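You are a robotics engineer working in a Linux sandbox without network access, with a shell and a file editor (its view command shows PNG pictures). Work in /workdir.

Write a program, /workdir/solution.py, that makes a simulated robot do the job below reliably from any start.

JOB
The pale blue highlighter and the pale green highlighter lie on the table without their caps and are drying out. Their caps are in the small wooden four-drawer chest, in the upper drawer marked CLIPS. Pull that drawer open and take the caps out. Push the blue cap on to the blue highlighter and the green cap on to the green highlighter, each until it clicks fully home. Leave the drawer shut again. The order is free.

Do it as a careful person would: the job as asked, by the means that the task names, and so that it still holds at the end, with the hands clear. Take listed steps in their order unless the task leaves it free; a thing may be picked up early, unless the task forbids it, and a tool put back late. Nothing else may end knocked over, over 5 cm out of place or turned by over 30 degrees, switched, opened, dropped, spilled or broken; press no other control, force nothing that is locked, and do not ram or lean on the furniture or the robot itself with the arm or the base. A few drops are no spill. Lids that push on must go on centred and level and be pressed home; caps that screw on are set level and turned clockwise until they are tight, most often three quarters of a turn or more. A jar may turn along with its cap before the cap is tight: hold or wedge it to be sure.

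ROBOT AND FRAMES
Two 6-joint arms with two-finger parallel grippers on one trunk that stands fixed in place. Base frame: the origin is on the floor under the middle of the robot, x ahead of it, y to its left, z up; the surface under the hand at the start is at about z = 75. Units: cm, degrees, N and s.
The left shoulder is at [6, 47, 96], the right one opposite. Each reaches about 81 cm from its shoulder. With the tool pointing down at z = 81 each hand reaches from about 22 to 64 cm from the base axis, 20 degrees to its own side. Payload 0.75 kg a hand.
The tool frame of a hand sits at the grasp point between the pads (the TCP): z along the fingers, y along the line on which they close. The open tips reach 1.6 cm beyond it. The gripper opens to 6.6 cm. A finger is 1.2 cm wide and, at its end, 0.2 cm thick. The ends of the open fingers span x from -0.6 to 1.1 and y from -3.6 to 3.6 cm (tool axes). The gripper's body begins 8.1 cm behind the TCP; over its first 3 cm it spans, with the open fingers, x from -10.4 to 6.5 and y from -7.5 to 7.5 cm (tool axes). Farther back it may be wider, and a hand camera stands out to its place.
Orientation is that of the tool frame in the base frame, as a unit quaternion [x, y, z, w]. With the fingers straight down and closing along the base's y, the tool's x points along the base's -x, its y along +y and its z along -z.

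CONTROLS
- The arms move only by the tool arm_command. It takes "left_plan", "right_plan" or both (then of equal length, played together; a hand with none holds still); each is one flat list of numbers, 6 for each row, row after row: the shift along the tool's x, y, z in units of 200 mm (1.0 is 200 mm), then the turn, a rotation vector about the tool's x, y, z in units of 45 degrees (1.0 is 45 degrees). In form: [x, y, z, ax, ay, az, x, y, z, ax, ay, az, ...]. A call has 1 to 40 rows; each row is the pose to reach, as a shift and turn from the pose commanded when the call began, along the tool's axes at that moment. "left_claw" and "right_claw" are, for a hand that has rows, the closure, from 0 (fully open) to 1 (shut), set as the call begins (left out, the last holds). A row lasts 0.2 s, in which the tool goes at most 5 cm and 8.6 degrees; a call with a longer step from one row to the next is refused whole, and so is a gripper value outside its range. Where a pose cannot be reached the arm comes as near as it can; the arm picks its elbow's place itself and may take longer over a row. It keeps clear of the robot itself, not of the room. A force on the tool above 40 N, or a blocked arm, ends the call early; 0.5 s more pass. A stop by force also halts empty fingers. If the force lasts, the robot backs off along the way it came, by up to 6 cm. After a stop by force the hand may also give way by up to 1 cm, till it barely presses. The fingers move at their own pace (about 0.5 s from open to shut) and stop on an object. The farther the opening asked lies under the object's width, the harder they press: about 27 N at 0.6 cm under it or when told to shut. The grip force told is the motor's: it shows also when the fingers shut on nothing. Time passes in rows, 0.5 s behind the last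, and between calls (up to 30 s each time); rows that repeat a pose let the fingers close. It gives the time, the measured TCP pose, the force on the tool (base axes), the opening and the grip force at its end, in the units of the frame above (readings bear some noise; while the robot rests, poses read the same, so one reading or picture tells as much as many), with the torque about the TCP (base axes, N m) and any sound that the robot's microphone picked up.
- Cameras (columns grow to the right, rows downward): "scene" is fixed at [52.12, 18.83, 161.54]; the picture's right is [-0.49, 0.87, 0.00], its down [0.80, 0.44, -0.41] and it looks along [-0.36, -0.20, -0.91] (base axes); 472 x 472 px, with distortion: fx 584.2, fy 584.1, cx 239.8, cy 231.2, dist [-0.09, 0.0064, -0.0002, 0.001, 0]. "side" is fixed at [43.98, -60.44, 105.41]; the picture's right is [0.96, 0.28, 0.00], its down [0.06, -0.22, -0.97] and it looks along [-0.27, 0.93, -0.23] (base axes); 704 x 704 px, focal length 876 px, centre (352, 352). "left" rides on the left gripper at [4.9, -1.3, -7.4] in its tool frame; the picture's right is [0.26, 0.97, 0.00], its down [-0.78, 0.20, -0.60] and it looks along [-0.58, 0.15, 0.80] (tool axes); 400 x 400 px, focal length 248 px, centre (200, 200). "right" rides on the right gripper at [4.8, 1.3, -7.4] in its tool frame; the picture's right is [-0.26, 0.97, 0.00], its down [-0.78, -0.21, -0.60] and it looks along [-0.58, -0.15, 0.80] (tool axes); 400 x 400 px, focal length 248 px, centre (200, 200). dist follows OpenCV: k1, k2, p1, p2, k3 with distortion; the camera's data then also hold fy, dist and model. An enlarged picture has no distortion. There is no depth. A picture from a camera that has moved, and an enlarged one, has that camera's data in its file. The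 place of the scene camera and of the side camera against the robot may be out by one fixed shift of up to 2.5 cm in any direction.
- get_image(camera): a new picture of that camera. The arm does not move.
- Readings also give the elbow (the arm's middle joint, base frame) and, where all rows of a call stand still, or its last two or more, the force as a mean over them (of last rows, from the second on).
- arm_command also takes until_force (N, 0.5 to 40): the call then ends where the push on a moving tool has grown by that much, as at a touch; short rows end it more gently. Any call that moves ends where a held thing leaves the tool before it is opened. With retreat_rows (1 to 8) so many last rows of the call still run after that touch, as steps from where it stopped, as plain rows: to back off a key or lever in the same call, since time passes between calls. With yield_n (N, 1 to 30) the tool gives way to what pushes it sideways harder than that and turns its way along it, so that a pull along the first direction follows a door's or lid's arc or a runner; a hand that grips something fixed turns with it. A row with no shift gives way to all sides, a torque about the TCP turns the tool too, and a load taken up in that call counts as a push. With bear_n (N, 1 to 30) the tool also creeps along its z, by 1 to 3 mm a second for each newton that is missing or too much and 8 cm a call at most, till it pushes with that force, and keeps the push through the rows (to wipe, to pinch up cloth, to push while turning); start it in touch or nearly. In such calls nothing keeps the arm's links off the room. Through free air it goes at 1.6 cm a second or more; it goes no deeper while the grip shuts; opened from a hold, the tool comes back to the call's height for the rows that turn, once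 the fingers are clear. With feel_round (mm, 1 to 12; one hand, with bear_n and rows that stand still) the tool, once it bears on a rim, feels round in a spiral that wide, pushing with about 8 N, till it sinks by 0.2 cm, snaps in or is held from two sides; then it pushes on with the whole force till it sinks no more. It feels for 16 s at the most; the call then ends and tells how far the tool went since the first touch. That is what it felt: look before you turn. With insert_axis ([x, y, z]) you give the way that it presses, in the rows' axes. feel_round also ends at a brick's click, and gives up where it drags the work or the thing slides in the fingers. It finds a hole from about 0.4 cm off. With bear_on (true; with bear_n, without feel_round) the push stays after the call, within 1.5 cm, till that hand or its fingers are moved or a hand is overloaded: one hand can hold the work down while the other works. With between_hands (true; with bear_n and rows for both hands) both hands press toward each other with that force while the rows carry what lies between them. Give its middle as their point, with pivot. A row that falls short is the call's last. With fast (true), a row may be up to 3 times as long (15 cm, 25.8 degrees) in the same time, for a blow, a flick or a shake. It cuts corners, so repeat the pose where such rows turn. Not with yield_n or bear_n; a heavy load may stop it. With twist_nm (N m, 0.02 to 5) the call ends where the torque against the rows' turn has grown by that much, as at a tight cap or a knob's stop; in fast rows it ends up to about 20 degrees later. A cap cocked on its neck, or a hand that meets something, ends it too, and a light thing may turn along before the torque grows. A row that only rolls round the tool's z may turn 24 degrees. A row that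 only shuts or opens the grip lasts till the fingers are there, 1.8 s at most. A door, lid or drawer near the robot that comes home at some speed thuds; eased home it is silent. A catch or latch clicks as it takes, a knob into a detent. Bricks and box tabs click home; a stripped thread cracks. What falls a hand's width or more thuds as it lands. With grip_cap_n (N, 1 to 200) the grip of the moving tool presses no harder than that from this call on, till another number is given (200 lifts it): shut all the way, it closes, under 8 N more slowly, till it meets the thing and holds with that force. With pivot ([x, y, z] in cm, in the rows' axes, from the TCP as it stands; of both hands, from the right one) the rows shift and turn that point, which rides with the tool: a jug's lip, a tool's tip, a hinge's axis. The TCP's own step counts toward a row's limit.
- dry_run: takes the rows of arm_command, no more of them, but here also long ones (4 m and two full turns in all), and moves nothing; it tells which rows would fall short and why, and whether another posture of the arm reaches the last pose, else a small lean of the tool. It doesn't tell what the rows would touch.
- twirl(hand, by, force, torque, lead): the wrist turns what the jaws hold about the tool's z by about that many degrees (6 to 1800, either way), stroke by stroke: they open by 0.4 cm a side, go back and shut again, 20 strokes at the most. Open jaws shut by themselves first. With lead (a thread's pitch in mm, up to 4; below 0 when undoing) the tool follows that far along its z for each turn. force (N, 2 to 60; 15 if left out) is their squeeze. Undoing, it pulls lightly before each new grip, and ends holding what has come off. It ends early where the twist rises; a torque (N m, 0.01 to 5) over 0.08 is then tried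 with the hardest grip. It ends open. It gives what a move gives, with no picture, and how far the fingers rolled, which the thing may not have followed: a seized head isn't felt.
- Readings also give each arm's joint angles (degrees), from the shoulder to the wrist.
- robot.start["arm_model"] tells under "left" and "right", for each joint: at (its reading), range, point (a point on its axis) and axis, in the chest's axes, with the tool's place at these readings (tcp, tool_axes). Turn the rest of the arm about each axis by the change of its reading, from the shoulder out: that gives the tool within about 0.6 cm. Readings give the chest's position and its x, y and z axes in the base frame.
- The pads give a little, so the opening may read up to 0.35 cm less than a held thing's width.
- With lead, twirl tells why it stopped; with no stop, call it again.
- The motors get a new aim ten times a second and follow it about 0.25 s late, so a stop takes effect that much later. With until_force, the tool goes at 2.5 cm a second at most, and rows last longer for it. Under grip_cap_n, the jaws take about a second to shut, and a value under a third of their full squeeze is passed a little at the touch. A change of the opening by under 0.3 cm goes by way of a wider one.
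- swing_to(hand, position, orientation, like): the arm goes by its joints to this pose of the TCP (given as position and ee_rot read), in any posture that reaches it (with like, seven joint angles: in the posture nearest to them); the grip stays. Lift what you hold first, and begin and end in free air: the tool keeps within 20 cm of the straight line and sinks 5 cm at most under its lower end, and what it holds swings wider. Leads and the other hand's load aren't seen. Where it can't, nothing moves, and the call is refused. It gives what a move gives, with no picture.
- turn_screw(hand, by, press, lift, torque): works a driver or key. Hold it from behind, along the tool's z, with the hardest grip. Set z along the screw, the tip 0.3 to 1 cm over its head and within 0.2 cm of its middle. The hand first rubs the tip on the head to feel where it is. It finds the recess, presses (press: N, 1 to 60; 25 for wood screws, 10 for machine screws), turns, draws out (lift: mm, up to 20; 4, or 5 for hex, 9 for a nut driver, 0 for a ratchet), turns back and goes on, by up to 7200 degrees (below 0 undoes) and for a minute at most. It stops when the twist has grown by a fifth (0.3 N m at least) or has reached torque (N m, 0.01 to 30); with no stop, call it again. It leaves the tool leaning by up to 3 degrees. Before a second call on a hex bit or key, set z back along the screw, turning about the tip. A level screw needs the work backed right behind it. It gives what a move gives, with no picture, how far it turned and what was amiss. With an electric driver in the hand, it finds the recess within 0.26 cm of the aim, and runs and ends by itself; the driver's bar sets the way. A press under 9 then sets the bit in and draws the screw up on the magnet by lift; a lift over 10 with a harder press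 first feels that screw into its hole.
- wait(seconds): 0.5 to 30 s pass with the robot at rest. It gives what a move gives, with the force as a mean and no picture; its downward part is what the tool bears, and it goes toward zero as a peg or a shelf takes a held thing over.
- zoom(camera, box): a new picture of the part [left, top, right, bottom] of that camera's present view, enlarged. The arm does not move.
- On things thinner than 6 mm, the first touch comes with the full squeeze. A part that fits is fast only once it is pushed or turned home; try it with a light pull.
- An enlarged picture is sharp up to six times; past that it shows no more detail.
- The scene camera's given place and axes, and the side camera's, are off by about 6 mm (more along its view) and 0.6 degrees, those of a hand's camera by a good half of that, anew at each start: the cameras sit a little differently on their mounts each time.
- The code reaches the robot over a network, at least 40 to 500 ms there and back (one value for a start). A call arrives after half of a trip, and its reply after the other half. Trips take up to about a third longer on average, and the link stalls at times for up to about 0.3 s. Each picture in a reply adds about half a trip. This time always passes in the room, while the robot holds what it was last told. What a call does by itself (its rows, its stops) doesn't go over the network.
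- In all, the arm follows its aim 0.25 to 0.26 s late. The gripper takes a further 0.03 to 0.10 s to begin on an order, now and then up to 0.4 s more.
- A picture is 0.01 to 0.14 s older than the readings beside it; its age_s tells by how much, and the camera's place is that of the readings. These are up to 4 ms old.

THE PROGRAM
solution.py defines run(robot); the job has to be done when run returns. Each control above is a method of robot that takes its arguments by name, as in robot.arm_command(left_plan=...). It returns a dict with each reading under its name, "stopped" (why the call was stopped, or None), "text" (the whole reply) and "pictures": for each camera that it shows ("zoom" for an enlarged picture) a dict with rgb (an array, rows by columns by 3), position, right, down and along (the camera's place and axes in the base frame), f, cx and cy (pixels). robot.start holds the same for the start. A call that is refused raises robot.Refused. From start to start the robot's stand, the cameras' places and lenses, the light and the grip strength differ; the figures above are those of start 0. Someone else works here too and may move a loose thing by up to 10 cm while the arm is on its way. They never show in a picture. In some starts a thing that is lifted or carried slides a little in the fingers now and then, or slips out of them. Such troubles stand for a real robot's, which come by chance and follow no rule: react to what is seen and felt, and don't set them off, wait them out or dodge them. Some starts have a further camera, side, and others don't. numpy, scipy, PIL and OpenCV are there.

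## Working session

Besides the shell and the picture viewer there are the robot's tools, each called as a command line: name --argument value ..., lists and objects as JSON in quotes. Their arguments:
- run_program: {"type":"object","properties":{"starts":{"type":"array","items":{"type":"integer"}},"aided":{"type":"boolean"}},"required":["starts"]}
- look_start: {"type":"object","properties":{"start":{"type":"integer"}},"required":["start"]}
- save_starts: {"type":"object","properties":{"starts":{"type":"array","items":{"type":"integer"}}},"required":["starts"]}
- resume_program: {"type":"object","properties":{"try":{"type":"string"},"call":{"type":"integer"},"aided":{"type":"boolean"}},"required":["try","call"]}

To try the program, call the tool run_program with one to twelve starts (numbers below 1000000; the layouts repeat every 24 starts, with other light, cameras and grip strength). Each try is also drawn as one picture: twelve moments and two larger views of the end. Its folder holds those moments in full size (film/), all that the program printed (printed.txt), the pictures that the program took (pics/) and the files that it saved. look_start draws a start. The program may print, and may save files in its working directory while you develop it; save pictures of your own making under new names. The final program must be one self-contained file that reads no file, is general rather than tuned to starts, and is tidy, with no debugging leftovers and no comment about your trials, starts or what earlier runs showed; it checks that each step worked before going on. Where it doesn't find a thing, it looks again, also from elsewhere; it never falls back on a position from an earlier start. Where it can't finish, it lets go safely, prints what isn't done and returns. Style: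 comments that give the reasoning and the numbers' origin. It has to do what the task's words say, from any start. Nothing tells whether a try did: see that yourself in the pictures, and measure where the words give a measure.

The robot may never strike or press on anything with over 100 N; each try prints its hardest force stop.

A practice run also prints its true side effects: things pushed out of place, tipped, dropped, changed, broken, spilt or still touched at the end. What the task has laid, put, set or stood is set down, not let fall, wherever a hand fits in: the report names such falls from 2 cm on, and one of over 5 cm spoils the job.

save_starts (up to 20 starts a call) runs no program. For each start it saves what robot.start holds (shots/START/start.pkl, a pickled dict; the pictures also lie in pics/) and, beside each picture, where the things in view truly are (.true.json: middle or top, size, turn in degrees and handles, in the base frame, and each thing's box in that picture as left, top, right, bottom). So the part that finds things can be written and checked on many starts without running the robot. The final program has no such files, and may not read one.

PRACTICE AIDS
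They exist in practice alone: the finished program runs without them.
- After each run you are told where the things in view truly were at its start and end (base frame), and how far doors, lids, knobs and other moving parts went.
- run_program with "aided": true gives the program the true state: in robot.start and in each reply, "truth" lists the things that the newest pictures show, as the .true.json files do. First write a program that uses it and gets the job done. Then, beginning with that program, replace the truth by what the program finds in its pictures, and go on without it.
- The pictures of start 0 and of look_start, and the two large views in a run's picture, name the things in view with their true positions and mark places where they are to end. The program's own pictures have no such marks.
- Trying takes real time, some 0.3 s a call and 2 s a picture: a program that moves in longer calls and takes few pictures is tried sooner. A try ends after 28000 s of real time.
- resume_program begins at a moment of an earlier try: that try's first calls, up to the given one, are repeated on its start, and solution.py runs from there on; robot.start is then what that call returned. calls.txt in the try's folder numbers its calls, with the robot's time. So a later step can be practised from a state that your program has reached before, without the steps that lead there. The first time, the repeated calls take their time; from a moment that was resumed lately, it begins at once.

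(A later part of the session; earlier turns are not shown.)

```bash
cd /workdir/dev && cat p4_find.py p5_plan.py
```

```text
# ---------------------------------------------------------------- finding the chest

def spot_chest(picture):
    """The chest's frame, roughly, where the picture best matches a wooden front with four paper labels; or None."""
    wood = [(0, y, z) for y in (-11.5, -10, -2, 0, 2, 10, 11.5) for z in np.arange(1, 14.1, 1.45)]
    wood += [(0, side * COLUMN + y, LABEL_Z - row + z) for side in (-1, 1) for row in (0, ROW)
             for y in (-2, 2) for z in (-4.5, -1.7, 1.5)]
    paper = [label.mean(0) + (0, y, 0) for label in LABELS for y in np.linspace(-2, 2, 7)]
    beside = [(0, y, z) for y in (-13.7, 13.7) for z in range(0, 13, 2)] + [(-1, y, -0.7) for y in range(-12, 13, 2)]
    points = np.vstack([wood, paper, beside])
    pattern = np.repeat([1.0, 0.3, 0.0], [len(wood), len(paper), len(beside)])
    image = woodness(cv2.GaussianBlur(picture.rgb, (0, 0), 2.5))
    hidden = picture.mask(picture.hidden, 4)
    places = picture.frame[:3, 3] * (1, 1, 0) + box(np.arange(6, 40, 1.0), np.arange(-22, 22, 0.8), TABLE + np.arange(-4, 4.1))
    best, found = 0.62, None
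    for yaw in (-20, -10, 0, 10, 20):
        pixels = picture.project(places[:, None] + points @ turn(Z * yaw).T)
        column, row = np.clip(pixels, 0, picture.size - 1).astype(int).transpose(2, 0, 1)
        score = correlation(image[row, column], pattern, picture.inside(pixels) & ~hidden[row, column])
        if score.max() > best:
            best, found = score.max(), pose(places[score.argmax()], turn(Z * yaw))
    return found


def correlation(values, pattern, seen):
    """Of each row of values with the pattern, over the part seen, and marked down where that part is small."""
    count = seen.sum(-1, keepdims=True) + 1e-6
    a, b = ((v - (v * seen).sum(-1, keepdims=True) / count) * seen for v in (values, pattern))
    return (a * b).sum(-1) / np.sqrt((a * a).sum(-1) * (b * b).sum(-1) + 1e-6) * seen.mean(-1) ** 0.4


def paper(rgb):
    """Paper against wood, with the lettering (strokes of under 9 px) filled in."""
    return cv2.morphologyEx(blueness(rgb), cv2.MORPH_CLOSE, np.ones((9, 9), np.uint8))


def chest_sights(picture, chest, column, out):
    """Sights of the labels and outlines that move with the drawer, and of those that stay with the chest."""
    drawer = chest @ pose((-out, column, 0))
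    hidden = [carry(chest, box((0, 17), (-14, 14), (15, 20)))]  # the top has no outline against the table
    if carry(inverse(drawer), picture.frame[:3, 3])[0] < -4:
        moving, fixed = [Sight(picture, [LABEL + Z * LABEL_Z], paper, 0.03)], []
    else:  # from above, the label is seen edgewise, but the drawer's rims and the front edge of the top show well
        moving = [Sight(picture.without([carry(chest, TOP), carry(drawer, FRONT)]), RIMS, brightness, 0.01)] if out > 1 else []
        fixed = [Sight(picture.without([carry(chest, TOP * (1.1, 1.1, 1) + X)]), [TOP], brightness, 0.01)]
    if out > 1:
        hidden.append(carry(drawer, box((0, out), (-6.3, 6.3), (7.2, 15))))
        moving.append(Sight(picture.without([carry(chest, CHEST)]), [FRONT, TRAY], woodness, 0.015))
    rest = picture.without(hidden)
    labels = [label for label in LABELS if not np.allclose(label.mean(0)[1:], (column, LABEL_Z))]
    return moving, fixed + [Sight(rest, [label], paper, 0.03) for label in labels] + [Sight(rest, [CHEST], woodness, 0.012)]


def fit_chest(picture, chest, column, out, play):
    """The fit of the chest, with its frame last and with how far the upper drawer in that column stands out (.out).

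    The chest is believed to be there, give or take 0.9 cm, and the drawer to be out by so much, give or take play.
    """
    knob = pose((0, 0, KNOB_Z))
    for slack in (0.9, 0.4):  # twice, since what hides what depends on the place
        moving, fixed = chest_sights(picture, chest, column, out)
        start, believed = chest @ pose((-out, column, KNOB_Z)), out

        def place(x):
            drawer = nudged(start, x) @ inverse(knob)
            return [drawer] * len(moving) + [drawer @ pose((believed + x[6], -column, 0))] * len(fixed)

        fit = Fit(moving + fixed, place, [2, 2, 2, 5, 5, 5, play], narrowing(picture, start[:3, 3], slack))
        chest, out = fit.frames[-1], out + fit.x[6]
    # The drawer is what the hand goes for, so a good fit of all the rest must not make up for a bad one of it.
    fit.out, fit.overall = out, min(fit.overall, fit.share[:len(moving)] @ fit.seen[:len(moving)] / max(fit.seen[:len(moving)].sum(), 1))
    show(fit, "chest")
    return fit


def chest_fits(picture, chest, column, out, play):
    """Fits from the belief; then from places within 6 cm of it, since from another posture the arm reads the chest's
    place differently; then, if the drawer may have moved, from all along its travel."""
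    yield fit_chest(picture, chest, column, out, play)
    moving, fixed = chest_sights(picture, chest, column, out)
    drawer = chest @ pose((-out, column, 0))
    shifts, axes = grid((6, 6, 3), (0.3, 0.3, 0.75)), toward(picture, carry(drawer, Z * KNOB_Z))
    scores = sum(weight * sight.scores(frame, shifts @ axes.T, 0.3)
                 for sights, frame, weight in ((moving, drawer, 4), (fixed, chest, 1)) for sight in sights)
    for shift in rivals(shifts, scores, 5):
        yield fit_chest(picture, moved(chest, axes @ shift), column, out, play)
    for other in np.arange(0, TRAVEL + 0.1) if play > 0.3 else ():
        yield fit_chest(picture, chest, column, other, play)


def word_likeness(picture, label, word):
    """How well the ink on a label (given by the frame at its middle) correlates with the word in block letters."""
    ys, zs = np.meshgrid(np.linspace(2.2, -2.2, 132), np.linspace(0.56, -0.56, 34))
    sheet = picture.resample(brightness(picture.rgb), carry(label, np.stack([0 * ys, ys, zs], -1)))
    ink = cv2.morphologyEx(sheet, cv2.MORPH_BLACKHAT, np.ones((9, 9), np.uint8))
    letters = []
    for letter in word:  # the labels are typewritten, so all letters take up the same room
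        cell = np.zeros((60, 70), np.uint8)
        cv2.putText(cell, letter, (20, 45), cv2.FONT_HERSHEY_SIMPLEX, 1.4, 255, 3)
        left, top, width, height = cv2.boundingRect(cell)
        margin = max(4, 14 - width // 2)
        letters.append(cv2.resize(cell[top:top + height, left - margin:left + width + margin], (20, 30), interpolation=cv2.INTER_AREA))
    written = np.pad(np.hstack(letters), 4).astype(np.float32)
    return max(cv2.matchTemplate(cv2.GaussianBlur(ink, (0, 0), 1.5),
                                 cv2.GaussianBlur(cv2.resize(written, (width, height), interpolation=cv2.INTER_AREA), (0, 0), 1.5),
                                 cv2.TM_CCOEFF_NORMED).max() for width in range(70, 120, 2) for height in range(20, 34, 2))


# ---------------------------------------------------------------- finding pens and caps

class Thing:
    """A pen or a cap at some place."""

    def __init__(self, shape, frame):
        self.shape, self.frame = shape, frame
        self.middle, self.bounds = carry(frame, middle_of(shape)), (frame, np.vstack(shape))
        self.high = self.middle[2] > TABLE + DRAWER_FLOOR / 2  # in the drawer, not on the table


class Seen(Thing):
    """A thing as one picture shows it."""

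    def __init__(self, sight, guess, spread, slack):
        picture, shape = sight.picture, sight.solids
        middle = pose(middle_of(shape))
        self.fit = Fit([sight], lambda x: [nudged(guess @ middle, x) @ inverse(middle)], spread,
                       narrowing(picture, carry(guess, middle[:3, 3]), slack))
        super().__init__(shape, self.fit.frames[0])
        self.share, self.seen = self.fit.share[0], self.fit.seen[0]
        self.whole = self.seen > 0.8 * len(outline(picture, shape, self.frame)[0])
        body = picture.rgb[picture.mask([carry(self.frame, shape[0])], -1) & ~sight.blocked]
        body = body[body.max(-1) < 250]  # overexposed parts have lost their hue
        self.tint = np.log(body[:, 2].sum() / body[:, 1].sum()) if len(body) > 8 else np.nan  # blue over green


def middle_of(shape):
    return (np.vstack(shape).min(0) + np.vstack(shape).max(0)) / 2


LYING = [turn(Z * yaw) @ turn(Y * 90) for yaw in range(0, 360, 6)]
STANDING = [turn(Z * yaw) for yaw in range(0, 180, 30)]


def search(picture, mask, ground, kinds, measure):
    """The things that rest on the ground (a frame with z up) and fill the mask. Kinds are (shape, ways to rest)."""
    hidden = picture.mask(picture.hidden, 3)
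    mask, things = mask & ~hidden, []
    camera = carry(inverse(ground), picture.frame[:3, 3])
    for _ in range(8):
        pixels = np.argwhere(mask)[:, ::-1]
        pixels = pixels[::max(len(pixels) // 1200, 2)] + 0.5
        rays = np.c_[(pixels - picture.centre) / picture.f, np.ones(len(pixels))] @ (ground[:3, :3].T @ picture.frame[:3, :3]).T
        rays = rays[rays[:, 2] < -0.6 * np.linalg.norm(rays, axis=1)]  # a flatter view tells too little
        if len(rays) < 10:
            break
        filled = np.where(hidden, 0.5, cv2.GaussianBlur(mask.astype(np.float32), (0, 0), 1.0))
        tried = []
        for shape, ways in kinds:
            corners = shape[0][:8] * (0.8, 0.8, 0)
            low, high = np.vstack(shape)[:, 2].min(), shape[0][:, 2].max()
            inner = np.vstack([corners[k % 2::2] + Z * z for k, z in enumerate(np.linspace(low + 0.2, high - 0.2, 8))])
            inner = np.vstack([inner] + [solid.mean(0) for solid in shape[2:] for _ in range(3)]) - middle_of(shape)
            height = -(np.vstack(shape) - middle_of(shape)).dot(ways[0][2]).min()
            places = camera + rays * ((height - camera[2]) / rays[:, 2:])
            scores = np.array([sample(filled, picture.project(carry(ground, places[:, None] + inner @ axes.T)), 0).mean(-1)
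                               for axes in ways])
            # An upright cap fills its patch however it is turned, and a pen nearly so with its ends swapped.
            best = scores.max(1).argmax()
            for way in range(len(ways)) if ways is STANDING else (best, best - len(ways) // 2):
                if scores[way].max() > 0.7:
                    guess = ground @ pose(places[scores[way].argmax()], ways[way]) @ pose(-middle_of(shape))
                    spread = [0.7, 0.7, 0.7, 2, 2, 20] if ways is STANDING else [0.7, 1, 1, 10, 5, 3]
                    tried.append(Seen(Sight(picture, shape, measure, 0.02), guess, spread, 0.6))
        if not tried:
            break
        best = max(tried, key=lambda thing: thing.seen * (thing.share - 0.4))
        if best.share > 0.7 and best.whole:
            things.append(best)
        mask = mask & ~picture.mask([carry(best.frame, solid) for solid in best.shape], 4)
    return things


def on_table(picture):
    """Pens and caps on the table: pale things much brighter than the table on both sides of them."""
    rgb = cv2.GaussianBlur(picture.rgb, (0, 0), 1.0)
    size = int(2.8 * picture.f / (picture.frame[2, 3] - TABLE)) | 1
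    around = cv2.morphologyEx(brightness(rgb), cv2.MORPH_OPEN, cv2.getStructuringElement(cv2.MORPH_ELLIPSE, (size, size)))
    mask = (brightness(rgb) - around > 0.4) & (coolness(rgb) > -0.15)
    return search(picture, mask, pose(Z * TABLE), [(PEN, LYING), (CAPPED, LYING), (CAP, LYING), (CAP, STANDING)], brightness)


def in_drawer(picture, drawer):
    """Caps in the open drawer: what is not wood-coloured, seen through its open top."""
    image = coolness(cv2.GaussianBlur(picture.rgb, (0, 0), 1.2))
    inside = picture.mask([carry(drawer, box((0.7, TRAVEL), (-5.1, 5.1), (13.5,)))]) & ~picture.mask(picture.hidden, 3)
    if not inside.any():
        return []
    mask = inside & (image > np.median(image[inside]) + 0.17)
    return search(picture, mask, drawer @ pose(Z * DRAWER_FLOOR), [(CAP, STANDING), (CAP, LYING)], coolness)


# ---------------------------------------------------------------- room for the hands

BODY = box((-10.4, 6.5), (-7.5, 7.5), (-11.1, -8.1))  # the gripper's body, as the robot's data give it
CAMERA = box((3, 7), (-3, 3), (-9.4, -5.6))
WRIST = box((-4.5, 4.5), (-4.5, 4.5), (-26, -11))


def hand_points(opening):
    """Points all over a hand, in the tool frame; close together on the fingers, which go into tight places."""
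    points = [box(*np.linspace(part.min(0), part.max(0), count).T) for part, count in ((BODY, 6), (CAMERA, 3), (WRIST, 4))]
    for part in fingers(opening):
        for solid in part:
            levels = solid.reshape(-1, 4, 3)
            rings = np.concatenate([np.linspace(a, b, 8) for a, b in zip(levels, levels[1:])])
            points += [rings.reshape(-1, 3), (rings[:, 1] + rings[:, 3]) / 2]
    return np.vstack(points)


def room(tools, points, obstacles):
    """The least distance of points that ride with any of these poses from obstacles, given as (frame, box)."""
    points, least = np.vstack([carry(tool, points) for tool in tools]), np.inf
    for frame, solid in obstacles:
        local = carry(inverse(frame), points)
        beyond = np.maximum(solid.min(0) - local, local - solid.max(0))
        least = min(least, (np.linalg.norm(np.maximum(beyond, 0), axis=1) + np.minimum(beyond.max(1), 0)).min())
    return least


def hand_boxes(tool):
    return [(tool, part) for part in (BODY, CAMERA, WRIST, box((-2.2, 2.2), (-3.5, 3.5), (-8.1, -2.5)), box((-1, 1.5), (-2, 2), (-2.5, 1.6)))]


def furniture(chest, column, out):
    """The chest with what stands on it, its drawer, and the robot's own stand."""
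    drawer = chest @ pose((-out, column, 0))
    return ([(pose(), box((-50, 16.5), (-100, 100), (0, 87))), (chest, box((-2, 0), (-7, 7), (2.5, 4)))]
            + [(chest, part) for part in (CHEST, box((2, 15), (-12.5, 12.5), (0, 17.5)), box((4.3, 15), (-12.5, 12.5), (0, 21)))]
            + [(drawer, part) for part in (FRONT, box((-2, 0), (-0.75, 0.75), (9.7, 11.3)), box((0, 12), (-5.5, 5.5), (7.4, 7.6)),
                                           box((0, 12), (-5.5, -5.1), (7.8, 13.5)), box((0, 12), (5.1, 5.5), (7.8, 13.5)))])


def table(height):
    return pose(), box((-100, 200), (-200, 200), (0, height))


def tips_at(point, axes):
    return pose(point - axes @ TIP, axes)


def vantage(arm, target, distance, axes):
    """The pose from which the camera sees the target at that distance, just over the gap between the fingers."""
    camera = arm.mount[:3, 3]
    return pose(target - axes @ (camera + distance * unit(TIP + X - camera)), axes)


def upright(frame):
    return abs(frame[2, 2]) > 0.7


def spread_over(shape):
    return box(*np.linspace(np.vstack(shape).min(0), np.vstack(shape).max(0), 5).T)


def grips(thing, for_joining):
    """Ways to take a thing, each as the hand's pose, the width between the pads, and how good it is in itself."""
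    frame = thing.frame
    if upright(frame):
        for spin, lean, roll in box(range(0, 360, 90), (20, 15, 25), (0, -6, 6, -10, 10, -14, 14, -18, 18)):
            axes = frame[:3, :3] @ turn(X * 180 * (frame[2, 2] > 0)) @ turn(Z * spin)
            # Held a little off its middle, a cap close to a wall leaves the fingers more room. So does a roll, but
            # then the pads swing the cap's foot over the floor as they shut.
            tool = tips_at(thing.middle + 0.15 * axes[:, 0], axes @ turn(X * roll) @ turn(-Y * lean))
            yield tool, THIN if spin % 180 else WIDE, 0.2 * tool[1, 0] - 0.2 * (spin % 180 > 0) - 0.02 * abs(roll) - 0.004 * abs(lean - 20), (spin, lean, roll)
        return
    # For the joining, the end that is to meet the other hand goes to the camera's side of the fingers, where it can
    # be seen, and the hand leans away from it, so that the two cameras stay apart.
    point = carry(frame, Z * (1.0 if thing.shape is CAP else -1.6)) if for_joining else thing.middle
    leans = (30, 20) if for_joining else (0, 15, -15, 30, -30)
    spins = (0,) if for_joining else (0, 180, 25, -25, 155, 205) + (90, 270) * (thing.shape is CAP)
    for spin, lean, roll in box(spins, leans, (0, -10, 10, -20, 20)):
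        axes = turn(Z * (heading(frame[:3, 2]) + spin)) @ turn(X * roll) @ turn(-Y * lean) @ np.diag([1.0, -1.0, -1.0])
        worth = -0.01 * abs(roll) - 0.004 * abs(lean - leans[0]) - 0.3 * abs(np.sin(np.radians(spin))) ** 0.5
        yield tips_at(point - Z * 0.3, axes), CAP_LENGTH if spin % 180 == 90 else WIDE, worth, (spin, lean, roll)


def way_up(tool):
    """The way on which a hand comes and leaves: leaning as it does itself, and so clear of a wall beyond its tips."""
    across = unit(tool[:3, 0] * (1, 1, 0))
    return unit(Z - 0.7 * (tool[:3, 2] @ across) * across)


def squared(frame):
    """A thing's frame in the tool's, once the shut pads have centred it and turned its flats parallel to them."""
    normals = np.array([frame[:3, :3] @ turn(Z * facet)[:, 0] for facet in FACETS] + [frame[:3, 2]])
    across = normals[np.abs(normals[:, 1]).argmax()]
    across = across * np.sign(across[1])
    middle = carry(frame, Z * carry(inverse(frame), TIP)[2])
    return pose(middle * (1, 0, 1), turn(unit(np.cross(across, Y) + 1e-9) * angle(across, Y))) @ pose(-middle) @ frame
```

```bash
cd /workdir/dev && sed -n 1,370p p6_task.py
```

```text
# ---------------------------------------------------------------- the job

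COLOURS = ("blue", "green")
OPEN = TRAVEL - 0.7  # with the drawer out by less, the chest leaves no room for a finger behind the caps
END_GRIP = tips_at(Z * 2.15, turn(X * 180) @ turn(-Y * 20))  # on a cap, half a centimetre short of the other hand's fingers


class Job:
    """The left hand works the drawer and holds the caps; the right hand holds the pens."""

    def __init__(self, robot):
        self.robot, self.team = robot, []
        self.team += [Arm(robot, side, self.team) for side in ("left", "right")]
        self.left, self.right = self.team
        self.chest, self.column, self.out = None, -COLUMN, 0.0
        self.views = []  # poses of the left hand, newest first, each with where the chest was read from there
        self.divide = {"left": -0.07, "right": -0.07}  # the tint between green and blue, for each hand's camera
        self.held = {}  # for each hand that holds something: its shape, and its frame in the tool frame
        self.origins = {}  # for each hand: how what it holds lay before
        self.bridge, self.twist = pose(), np.eye(3)
        self.colour = None  # the one being worked on
        self.homes = {}  # for each colour: where the pen lay when it was first taken up
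        self.strays = {}  # for each colour whose cap has been disturbed: where on the table it was last, or None
        self.others = []  # what else was on the table at the last look
        self.capped = set()
        self.setbacks, self.chance = 0, np.random.default_rng(1)

    # ------------------------------------------------------------ getting about

    def other(self, arm):
        return self.team[arm is self.left]

    def obstacles(self):
        return furniture(self.chest, self.column, self.out) if self.chest is not None else []

    @property
    def drawer(self):
        return self.chest @ pose((-self.out, self.column, 0))

    def on_table(self, x, y, height=0):
        return carry(self.chest, (x, y, 0)) * (1, 1, 0) + Z * (TABLE + height)

    def holding(self, arm):
        """The frame of what the hand holds, as that arm reads it."""
        return arm.tool @ self.held[arm][1]

    def whim(self):
        """A little chance for the choice among near equals, so that what has failed is not just done over again."""
        return min(self.setbacks, 3) * self.chance.random()

    def check_hands(self):
        lost = [arm for arm in self.held if arm.opening < 0.7]
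        for arm in lost:
            if self.held.pop(arm)[0] is CAP:
                x, y, _ = carry(inverse(self.drawer), arm.tool[:3, 3])
                self.strays[self.colour] = None if x > -1 and abs(y) < 7 else arm.tool[:3, 3] * (1, 1, 0) + Z * TABLE
        if lost:
            raise Trouble(f"it slipped out of the {lost[0].side} hand")

    def travel(self, arm, goal, opening=None):
        """Goes to the goal, over the top if the straight way passes anything more closely than its ends do."""
        points = hand_points(max(arm.opening, opening or 0))
        if arm in self.held:
            points = np.vstack([points, carry(self.held[arm][1], np.vstack(self.held[arm][0]))])
        obstacles = self.obstacles() + [table(TABLE)] + hand_boxes(self.other(arm).tool)
        needed = min(3.0, room([arm.tool, goal], points, obstacles) - 0.3)
        ways = []
        for height in min(arm.tool[2, 3], goal[2, 3]) + np.array([0, 4, 8, 12, 16, 20]):
            stops = [arm.tool] + [moved(end, Z * (height - end[2, 3])) if end[2, 3] < height else end for end in (arm.tool, goal)] + [goal]
            if all(arm.route(stop, 5.0) for stop in stops[1:]):
                path = [moved(a, *np.split(difference(b, a) * share, 2)) for a, b in zip(stops, stops[1:]) for share in np.linspace(0, 1, 9)]
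                ways.append((room(path, points, obstacles), stops))
                if ways[-1][0] > needed:
                    break
        free, stops = max(ways, key=lambda way: way[0], default=(-np.inf, None))
        dbg("   travel", arm.side, round(needed, 1), [round(way[0], 1) for way in ways])
        if free < min(needed, 0):
            raise Trouble(f"there is no free way for the {arm.side} arm")
        for stop in [stop for before, stop in zip(stops, stops[1:]) if stop is not before]:
            stopped = arm.move(stop, 2.5, opening)["stopped"]
            self.check_hands()
            if stopped:
                raise Trouble(f"the {arm.side} arm was stopped on its way")
            opening = None

    def park(self, arm):
        """Takes the arm off the part of the table where the pens lie, if it is there."""
        side = carry(inverse(self.chest), arm.tool[:3, 3])[1]
        if side < -8 if arm is self.left else side > -44:
            x, y, z = (-8, -3, 24) if arm is self.left else (-4, -50, 18)
            self.travel(arm, pose(self.on_table(x, y, z), hand_axes(-90, 0)))

    def calibrate(self, arm, places):
        """Learns the camera's place on the hand. The dark fingers need something lighter behind them for that."""
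        views = []
        for place in places:
            self.travel(arm, place, 3.0)
            arm.grip(3.0)
            views.append((arm.look(), arm.opening))
            arm.grip(arm.FULL)
            views.append((arm.look(), arm.opening))
            if arm.learn_mount(views):
                return
        raise Trouble(f"the {arm.side} camera does not show its fingers clearly")

    # ------------------------------------------------------------ the drawer

    def see_chest(self, play=0.02):
        """Updates the chest's place from a new picture, and tells whether it was near where it was expected."""
        picture, tool = self.left.look(), self.left.tool
        _, chest = min(self.views, key=lambda view: np.linalg.norm(difference(view[0], tool) / (1, 1, 1, 5, 5, 5)) // 3, default=(None, self.chest))
        fit = best_of(chest_fits(picture, chest, self.column, self.out, play), 0.9)
        dbg("chest", difference(fit.frames[-1], pose()), round(fit.out, 2), round(fit.overall, 2))
        if fit.overall > 0.7:
            self.chest, self.out = fit.frames[-1], fit.out
            self.views.insert(0, (tool, self.chest))
        return fit.overall > 0.7

    def lose_chest(self):
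        self.left.move(self.left.tool @ pose(-Z * 4))
        self.views = []
        raise Trouble("the chest is not where it was")

    def spot(self, place):
        """Looks for the chest from that place, and tells whether it shows."""
        self.travel(self.left, place, self.left.FULL)
        chest = spot_chest(self.left.look())
        if chest is not None:
            self.chest, self.views = chest, []
        return chest is not None

    def look_from_above(self, play, lean=10, distance=22):
        """Brings the left camera over the open drawer, and tells whether the chest shows from there."""
        axes = turn(Z * heading(self.chest[:3, 0])) @ turn(-Y * lean) @ hand_axes(-90, 0)
        self.travel(self.left, vantage(self.left, carry(self.drawer, (6, 0, 11)), distance, axes), self.left.FULL)
        return self.see_chest(play)

    def find_chest(self):
        # An open drawer spoils the pattern of the front; but then the chest is known, and cannot have gone far.
        if self.out > 1 and any(self.look_from_above(2.0, *view) for view in ((10, 26), (25, 28), (0, 30))):
            return
        for x, y, yaw in ((24, 16, 0), (24, 2, -10), (24, 32, 15), (34, 16, 0), (28, -4, -25)):
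            if (self.spot(pose((x, y, 105), hand_axes(yaw, 28)))
                    and self.spot(pose(self.on_table(-12.6, -1, 27), hand_axes(heading(self.chest[:3, 0]), 32)))
                    and self.see_chest(2.0 if self.out > 1 else 0.02)):
                if self.out > 1:  # its label was read before it was opened
                    return
                labels = [self.chest @ pose((0, column, LABEL_Z)) for column in (-COLUMN, COLUMN)]
                likeness = [word_likeness(self.left.look(carry(label, LABEL * 1.4)), label, "CLIPS") for label in labels]
                dbg("CLIPS", np.array(likeness))
                if max(likeness) > max(min(likeness) + 0.1, 0.55):
                    self.column = (-COLUMN, COLUMN)[np.argmax(likeness)]
                    return
            self.views = []
        raise Trouble("no chest with an upper drawer marked CLIPS was found")

    def slide_drawer(self, goal):
        """Takes the knob, slides the drawer till it is out by so much, and lets go."""
        left = self.left

        def at_knob(back):  # leaning, so that the fingers, which widen toward the hand, stay off the drawer's front
            return self.drawer @ tips_at((-1.25, 0, KNOB_Z - 0.6), hand_axes(0, 30)) @ pose(-Z * back)

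        self.put_back(left)
        if not self.views:
            self.find_chest()
        if self.right.tool[1, 3] > self.on_table(0, -20)[1]:
            self.park(self.right)
        self.travel(left, at_knob(9), 4.5)
        for back, play in ((5, 0.5), (2, 0.1), (0, 0.02)):
            if not self.see_chest(play):
                self.lose_chest()
            left.move(at_knob(back), 1.0)
        if self.see_chest() and np.linalg.norm((at_knob(0) - left.tool)[:3, 3]) > 0.2:
            left.move(at_knob(0))
        left.grip(0)
        if not 0.8 < left.opening < 1.8:  # the knob's head is 1.5 across, and the pads give
            left.grip(4.5)
            left.move(at_knob(9))
            raise Trouble("the fingers missed the knob")
        way, begin = -unit(self.chest[:3, 0] * (1, 1, 0)), left.tool
        near, beyond = (goal, goal) if goal else (1.0, -0.4)  # it is eased home; the soft arm gives way by 0.4 cm
        if goal or self.out > near:
            left.move(moved(begin, way * (near - self.out)), 0.6)  # 3 cm a second leaves the caps standing
        left.push(way * (beyond - self.out - (left.tool - begin)[:3, 3] @ way), 0.2)
        self.out = float(np.clip(self.out + (left.tool - begin)[:3, 3] @ way, 0, TRAVEL))
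        dbg("slid", difference(left.tool, begin), left.opening)
        left.grip(4.5)
        left.move(left.tool @ pose(-Z * 7))
        if not self.see_chest(play=1.0) or abs(self.out - goal) > (1.0 if goal else 0.3):
            raise Trouble("the drawer has not gone all the way")

    def open_drawer(self):
        if not self.views:
            self.find_chest()
        if self.out < OPEN:
            self.slide_drawer(TRAVEL)

    # ------------------------------------------------------------ finding pens and caps

    def sort(self, arm, things):
        """Names things of one kind by their colours. Two side by side set the divide, whatever the camera's cast."""
        things = sorted((thing for thing in things if np.isfinite(thing.tint)), key=lambda thing: -thing.seen * thing.share ** 4)[:2]
        if len(things) == 2 and abs(things[0].tint - things[1].tint) > 0.08:
            self.divide[arm.side] = (things[0].tint + things[1].tint) / 2
        return {COLOURS[int(thing.tint < self.divide[arm.side])]: thing for thing in reversed(things)}

    def look_in_drawer(self):
        left = self.left
        for _ in range(2):  # a hand may have pushed it in a little
            self.open_drawer()
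            if not self.look_from_above(0.6):
                self.lose_chest()
            if self.out > OPEN:
                break
        caps = in_drawer(left.look(carry(self.drawer, TRAY)), self.drawer)
        for cap in caps: show(cap.fit, "cap"); dbg("cap", carry(inverse(self.drawer), cap.middle), cap.frame[:3, 2], round(cap.share, 2), round(cap.tint, 2))
        return left, caps

    def look_at_table(self, place):
        arm = self.left if carry(inverse(self.chest), place)[1] > -14 else self.right
        goal = vantage(arm, place, 30, hand_axes(-90, -25 if arm is self.right else 5))
        if not arm.reaches(goal):
            return arm, []
        self.put_back(arm)
        if arm is self.left and self.out > 1:
            self.slide_drawer(0)  # it hides that part of the table
        self.park(self.other(arm))
        self.travel(arm, goal, arm.FULL)
        things = on_table(arm.look())
        for pen in things: show(pen.fit, "pen"); dbg("table", arm.side, len(pen.shape), pen.shape is CAP, pen.middle, pen.frame[:3, 2], round(pen.share, 2), pen.seen, round(pen.tint, 2))
        return arm, things

    def examine(self, arm, cap):
        """The cap turned as an enlarged picture shows it, or None. Only its facets tell how it is turned and which
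        end is which; its place is better known from what it rests on."""
        sight = CloseSight(arm.look(cap.middle + box(*[(-2.3, 2.3)] * 3)), CAP)
        ways = box((0,), range(0, 180, 20), (0,)) if upright(cap.frame) else box((0, 180), FACETS, (0,))
        tried = []
        for flip, spin, _ in ways:
            axes = cap.frame[:3, :3] @ turn(X * flip) @ turn(Z * spin)
            guesses = [pose(cap.middle, turn(Z * yaw) @ axes) @ pose(-middle_of(CAP))
                       for yaw in ((-7, 0, 7) if upright(cap.frame) else range(-40, 41, 5))]
            guess = sight.sweep(guesses, toward(sight.picture, cap.middle), (0.35, 0.35, 1.5), (0.07, 0.07, 0.75))
            tried.append(Seen(sight, guess, [1, 1, 1, 1.5, 1.5, 5], 0.15))
        best = max(tried, key=lambda thing: thing.share)
        show(best.fit, "examine"); dbg("examine", best.middle - cap.middle, best.frame[:3, 2], round(heading((inverse(self.chest) @ best.frame)[:3, 0])), np.array([thing.share for thing in tried]))
        return Thing(CAP, moved(best.frame, cap.middle - best.middle)) if best.share > 0.55 else None

    def find(self, shape):
        """The thing of that shape in the present colour, and what else lies near it."""
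        places = [self.on_table(x, y) for x, y in ((-0.5, -26), (-8, -26), (6, -26), (-3, -40), (-6, -16), (-3, -54), (-8, -6), (-8, 6))]
        if shape is CAP:  # None stands for the drawer
            stray = self.strays.get(self.colour)
            places = [None] + places if stray is None else [stray] + places[:4] + [None] + places[4:]
        for place in places:
            arm, things = self.look_in_drawer() if place is None else self.look_at_table(place)
            found = self.sort(arm, [thing for thing in things if thing.shape is shape and thing.share > 0.8]).get(self.colour)
            others = [thing for thing in things if thing is not found]
            if place is not None:
                self.others = others
            if found and shape is CAP:
                if place is not None:
                    self.strays[self.colour] = found.middle
                found = self.examine(arm, found)
            if found:
                return found, others
        raise Trouble(f"the {self.colour} {'cap' if shape is CAP else 'highlighter'} was not found")

    # ------------------------------------------------------------ taking up and setting down

    def choose_grip(self, arm, thing, others, for_joining):
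        """The hand's pose in the thing's frame, and the opening, that leave the most room on the way down; or None."""
        obstacles = self.obstacles() + [other.bounds for other in others]
        obstacles.append(table(carry(thing.frame, np.vstack(thing.shape))[:, 2].min() - 0.65))  # the soft arm may brush it
        options = []
        for tool, width, worth, what in grips(thing, for_joining):
            for opening in width + np.array([1.9, 1.4, 0.9]):
                free = room([moved(tool, way_up(tool) * up) for up in (0, 1.5, 3, 6)], hand_points(opening), obstacles)
                if free > 0.05:
                    options.append((worth + min(free, 0.5) + 0.12 * (opening - width) + 0.05 * self.whim(), tool, width, opening, (what, round(free, 2))))
                if free > 0.5:
                    break
        for _, tool, width, opening, what in sorted(options, key=lambda option: -option[0])[:40]:
            closing = np.vstack([hand_points(gap) for gap in np.arange(width, opening, 0.4)])  # no wall may be caught
            if room([tool], closing, obstacles) > 0 and arm.reaches(tool, 0.2) and arm.reaches(moved(tool, way_up(tool) * 9)):
                dbg("grip", arm.side, what, opening)
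                return inverse(thing.frame) @ tool, opening
        return None

    def fetch(self, shape):
        """Takes up a pen with the right hand or a cap with the left, in the grip that the joining needs."""
        for _ in range(3):
            thing, others = self.find(shape)
            taker = self.left if upright(thing.frame) else self.right
            grip = self.choose_grip(taker, thing, others, True)
            if not grip:
                self.rearrange(taker, thing, others)
                continue
            self.pick(taker, thing, others, *grip)
            if shape is CAP and taker is self.right:
                self.hand_over()
            return
        raise Trouble("it cannot be taken in the right grip")

    def free_places(self, arm, thing, grip):
        """Free places on the table to which the arm can bring the thing, turning it about the vertical only."""
        homes = [Thing(CAPPED, home) for colour, home in self.homes.items() if colour != self.colour or thing.shape is CAP]
        obstacles = self.obstacles() + [other.bounds for other in homes + self.others]
        spots = box((-10, -7, -4, -1, 2, 5, 8), range(-42, -12, 3), range(0, 360, 30))
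        turned = [0 if upright(thing.frame) else angle(turn(Z * yaw) @ thing.frame[:3, 2], Y) for yaw in spots[:, 2]]
        for x, y, yaw in spots[np.argsort(np.hypot(spots[:, 0], spots[:, 1] + 24) + 0.05 * np.array(turned))]:
            height = thing.middle[2] - carry(thing.frame, np.vstack(thing.shape))[:, 2].min()
            place = pose(self.on_table(x, y, height), turn(Z * yaw)) @ pose(-thing.middle) @ thing.frame
            if (room([place], spread_over(thing.shape), obstacles) > 2.5 and room([place @ grip], hand_points(4), obstacles) > 1
                    and arm.reaches(place @ grip, 0.2)):
                yield Thing(thing.shape, place)

    def rearrange(self, taker, thing, others):
        """Moves a thing that has come to lie awkwardly to where the taker can get it, with whichever hand can do so."""
        for helper in (self.right, self.left) if not thing.high else (self.left, self.right):
            grip = self.choose_grip(helper, thing, others, False)
            for place in self.free_places(helper, thing, grip[0]) if grip else ():
                if self.choose_grip(taker, place, self.others, True):
                    dbg("station", carry(inverse(self.chest), place.middle), place.frame[:3, 2])
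                    self.pick(helper, thing, others, *grip)
                    self.origins[helper] = place.frame @ inverse(thing.frame) @ self.origins[helper]
                    return self.put_down(helper, place.frame @ grip[0] @ self.held[helper][1])
        if self.out < 1 or thing.high:
            raise Trouble("there is no room for the fingers")
        self.slide_drawer(0)

    def track(self, arm, thing, slack, hidden):
        """The thing found anew within slack of where it was; or None."""
        picture = arm.look(carry(thing.frame, np.vstack(thing.shape))[:, None] + box(*[(-slack - 0.5, slack + 0.5)] * 3)).without(hidden)
        sight = CloseSight(picture, CAP) if thing.shape is CAP else Sight(picture, thing.shape, brightness, 0.02)
        guesses = [pose(thing.middle, turn(Z * yaw)) @ pose(-thing.middle) @ thing.frame for yaw in (-4, 0, 4)]
        step = max(0.08, slack / 25)
        guess = sight.sweep(guesses, toward(picture, thing.middle), (slack, slack, min(slack, 2)), (step, step, max(0.3, slack / 6)))
        thing = Seen(sight, guess, [1, 1, 1, 2, 2, 4] if thing.shape is CAP else [1, 1, 1, 3, 3, 0.1], 0.3)
        show(thing.fit, "track"); dbg("track", thing.middle, round(thing.share, 2), thing.seen, round(thing.tint, 2))
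        return thing if thing.share > (0.55 if thing.shape is CAP else 0.8) else None

    def close_on(self, arm, thing, hidden, grip, opening, way, slack):
        """Comes at the thing from that way, looking again at every stage, and grips it. Only the hand's place follows
        what is seen: turned, it would lose the room that was planned for it, and the pads square the thing anyway."""
        first = thing
        try:
            for distance, slack in ((5, slack), (2.5, 1.2), (0, 0.6), (0, 0.6), (0, 0.4), (None, 0.4)):
                thing = self.track(arm, thing, slack, [solid + thing.middle - first.middle for solid in hidden])
                if thing is None:
                    raise Trouble("it is no longer where it was seen")
                point = carry(inverse(first.frame), carry(first.frame @ grip, TIP))
                goal = moved(first.frame @ grip, carry(thing.frame, point) - carry(first.frame, point))
                dbg("   miss", difference(thing.frame @ grip, arm.tool))
                if distance is None or np.linalg.norm(carry(goal, TIP) - carry(arm.tool, TIP)) < 0.22:
                    break
                stopped = arm.move(moved(goal, way * distance), 1.0, opening)["stopped"]
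                self.check_hands()
                if stopped or (arm.tool - goal)[:3, 3] @ way > distance + 0.8:
                    raise Trouble("something is in the fingers' way")
            arm.grip(0)
            dbg("shut", arm.opening)
            if not 0.9 < arm.opening < (WIDE if opening < CAP_LENGTH else CAP_LENGTH) + 0.02:
                arm.grip(opening)
                raise Trouble("the fingers missed it")
        except Trouble:
            arm.move(moved(arm.tool, way * 8))
```

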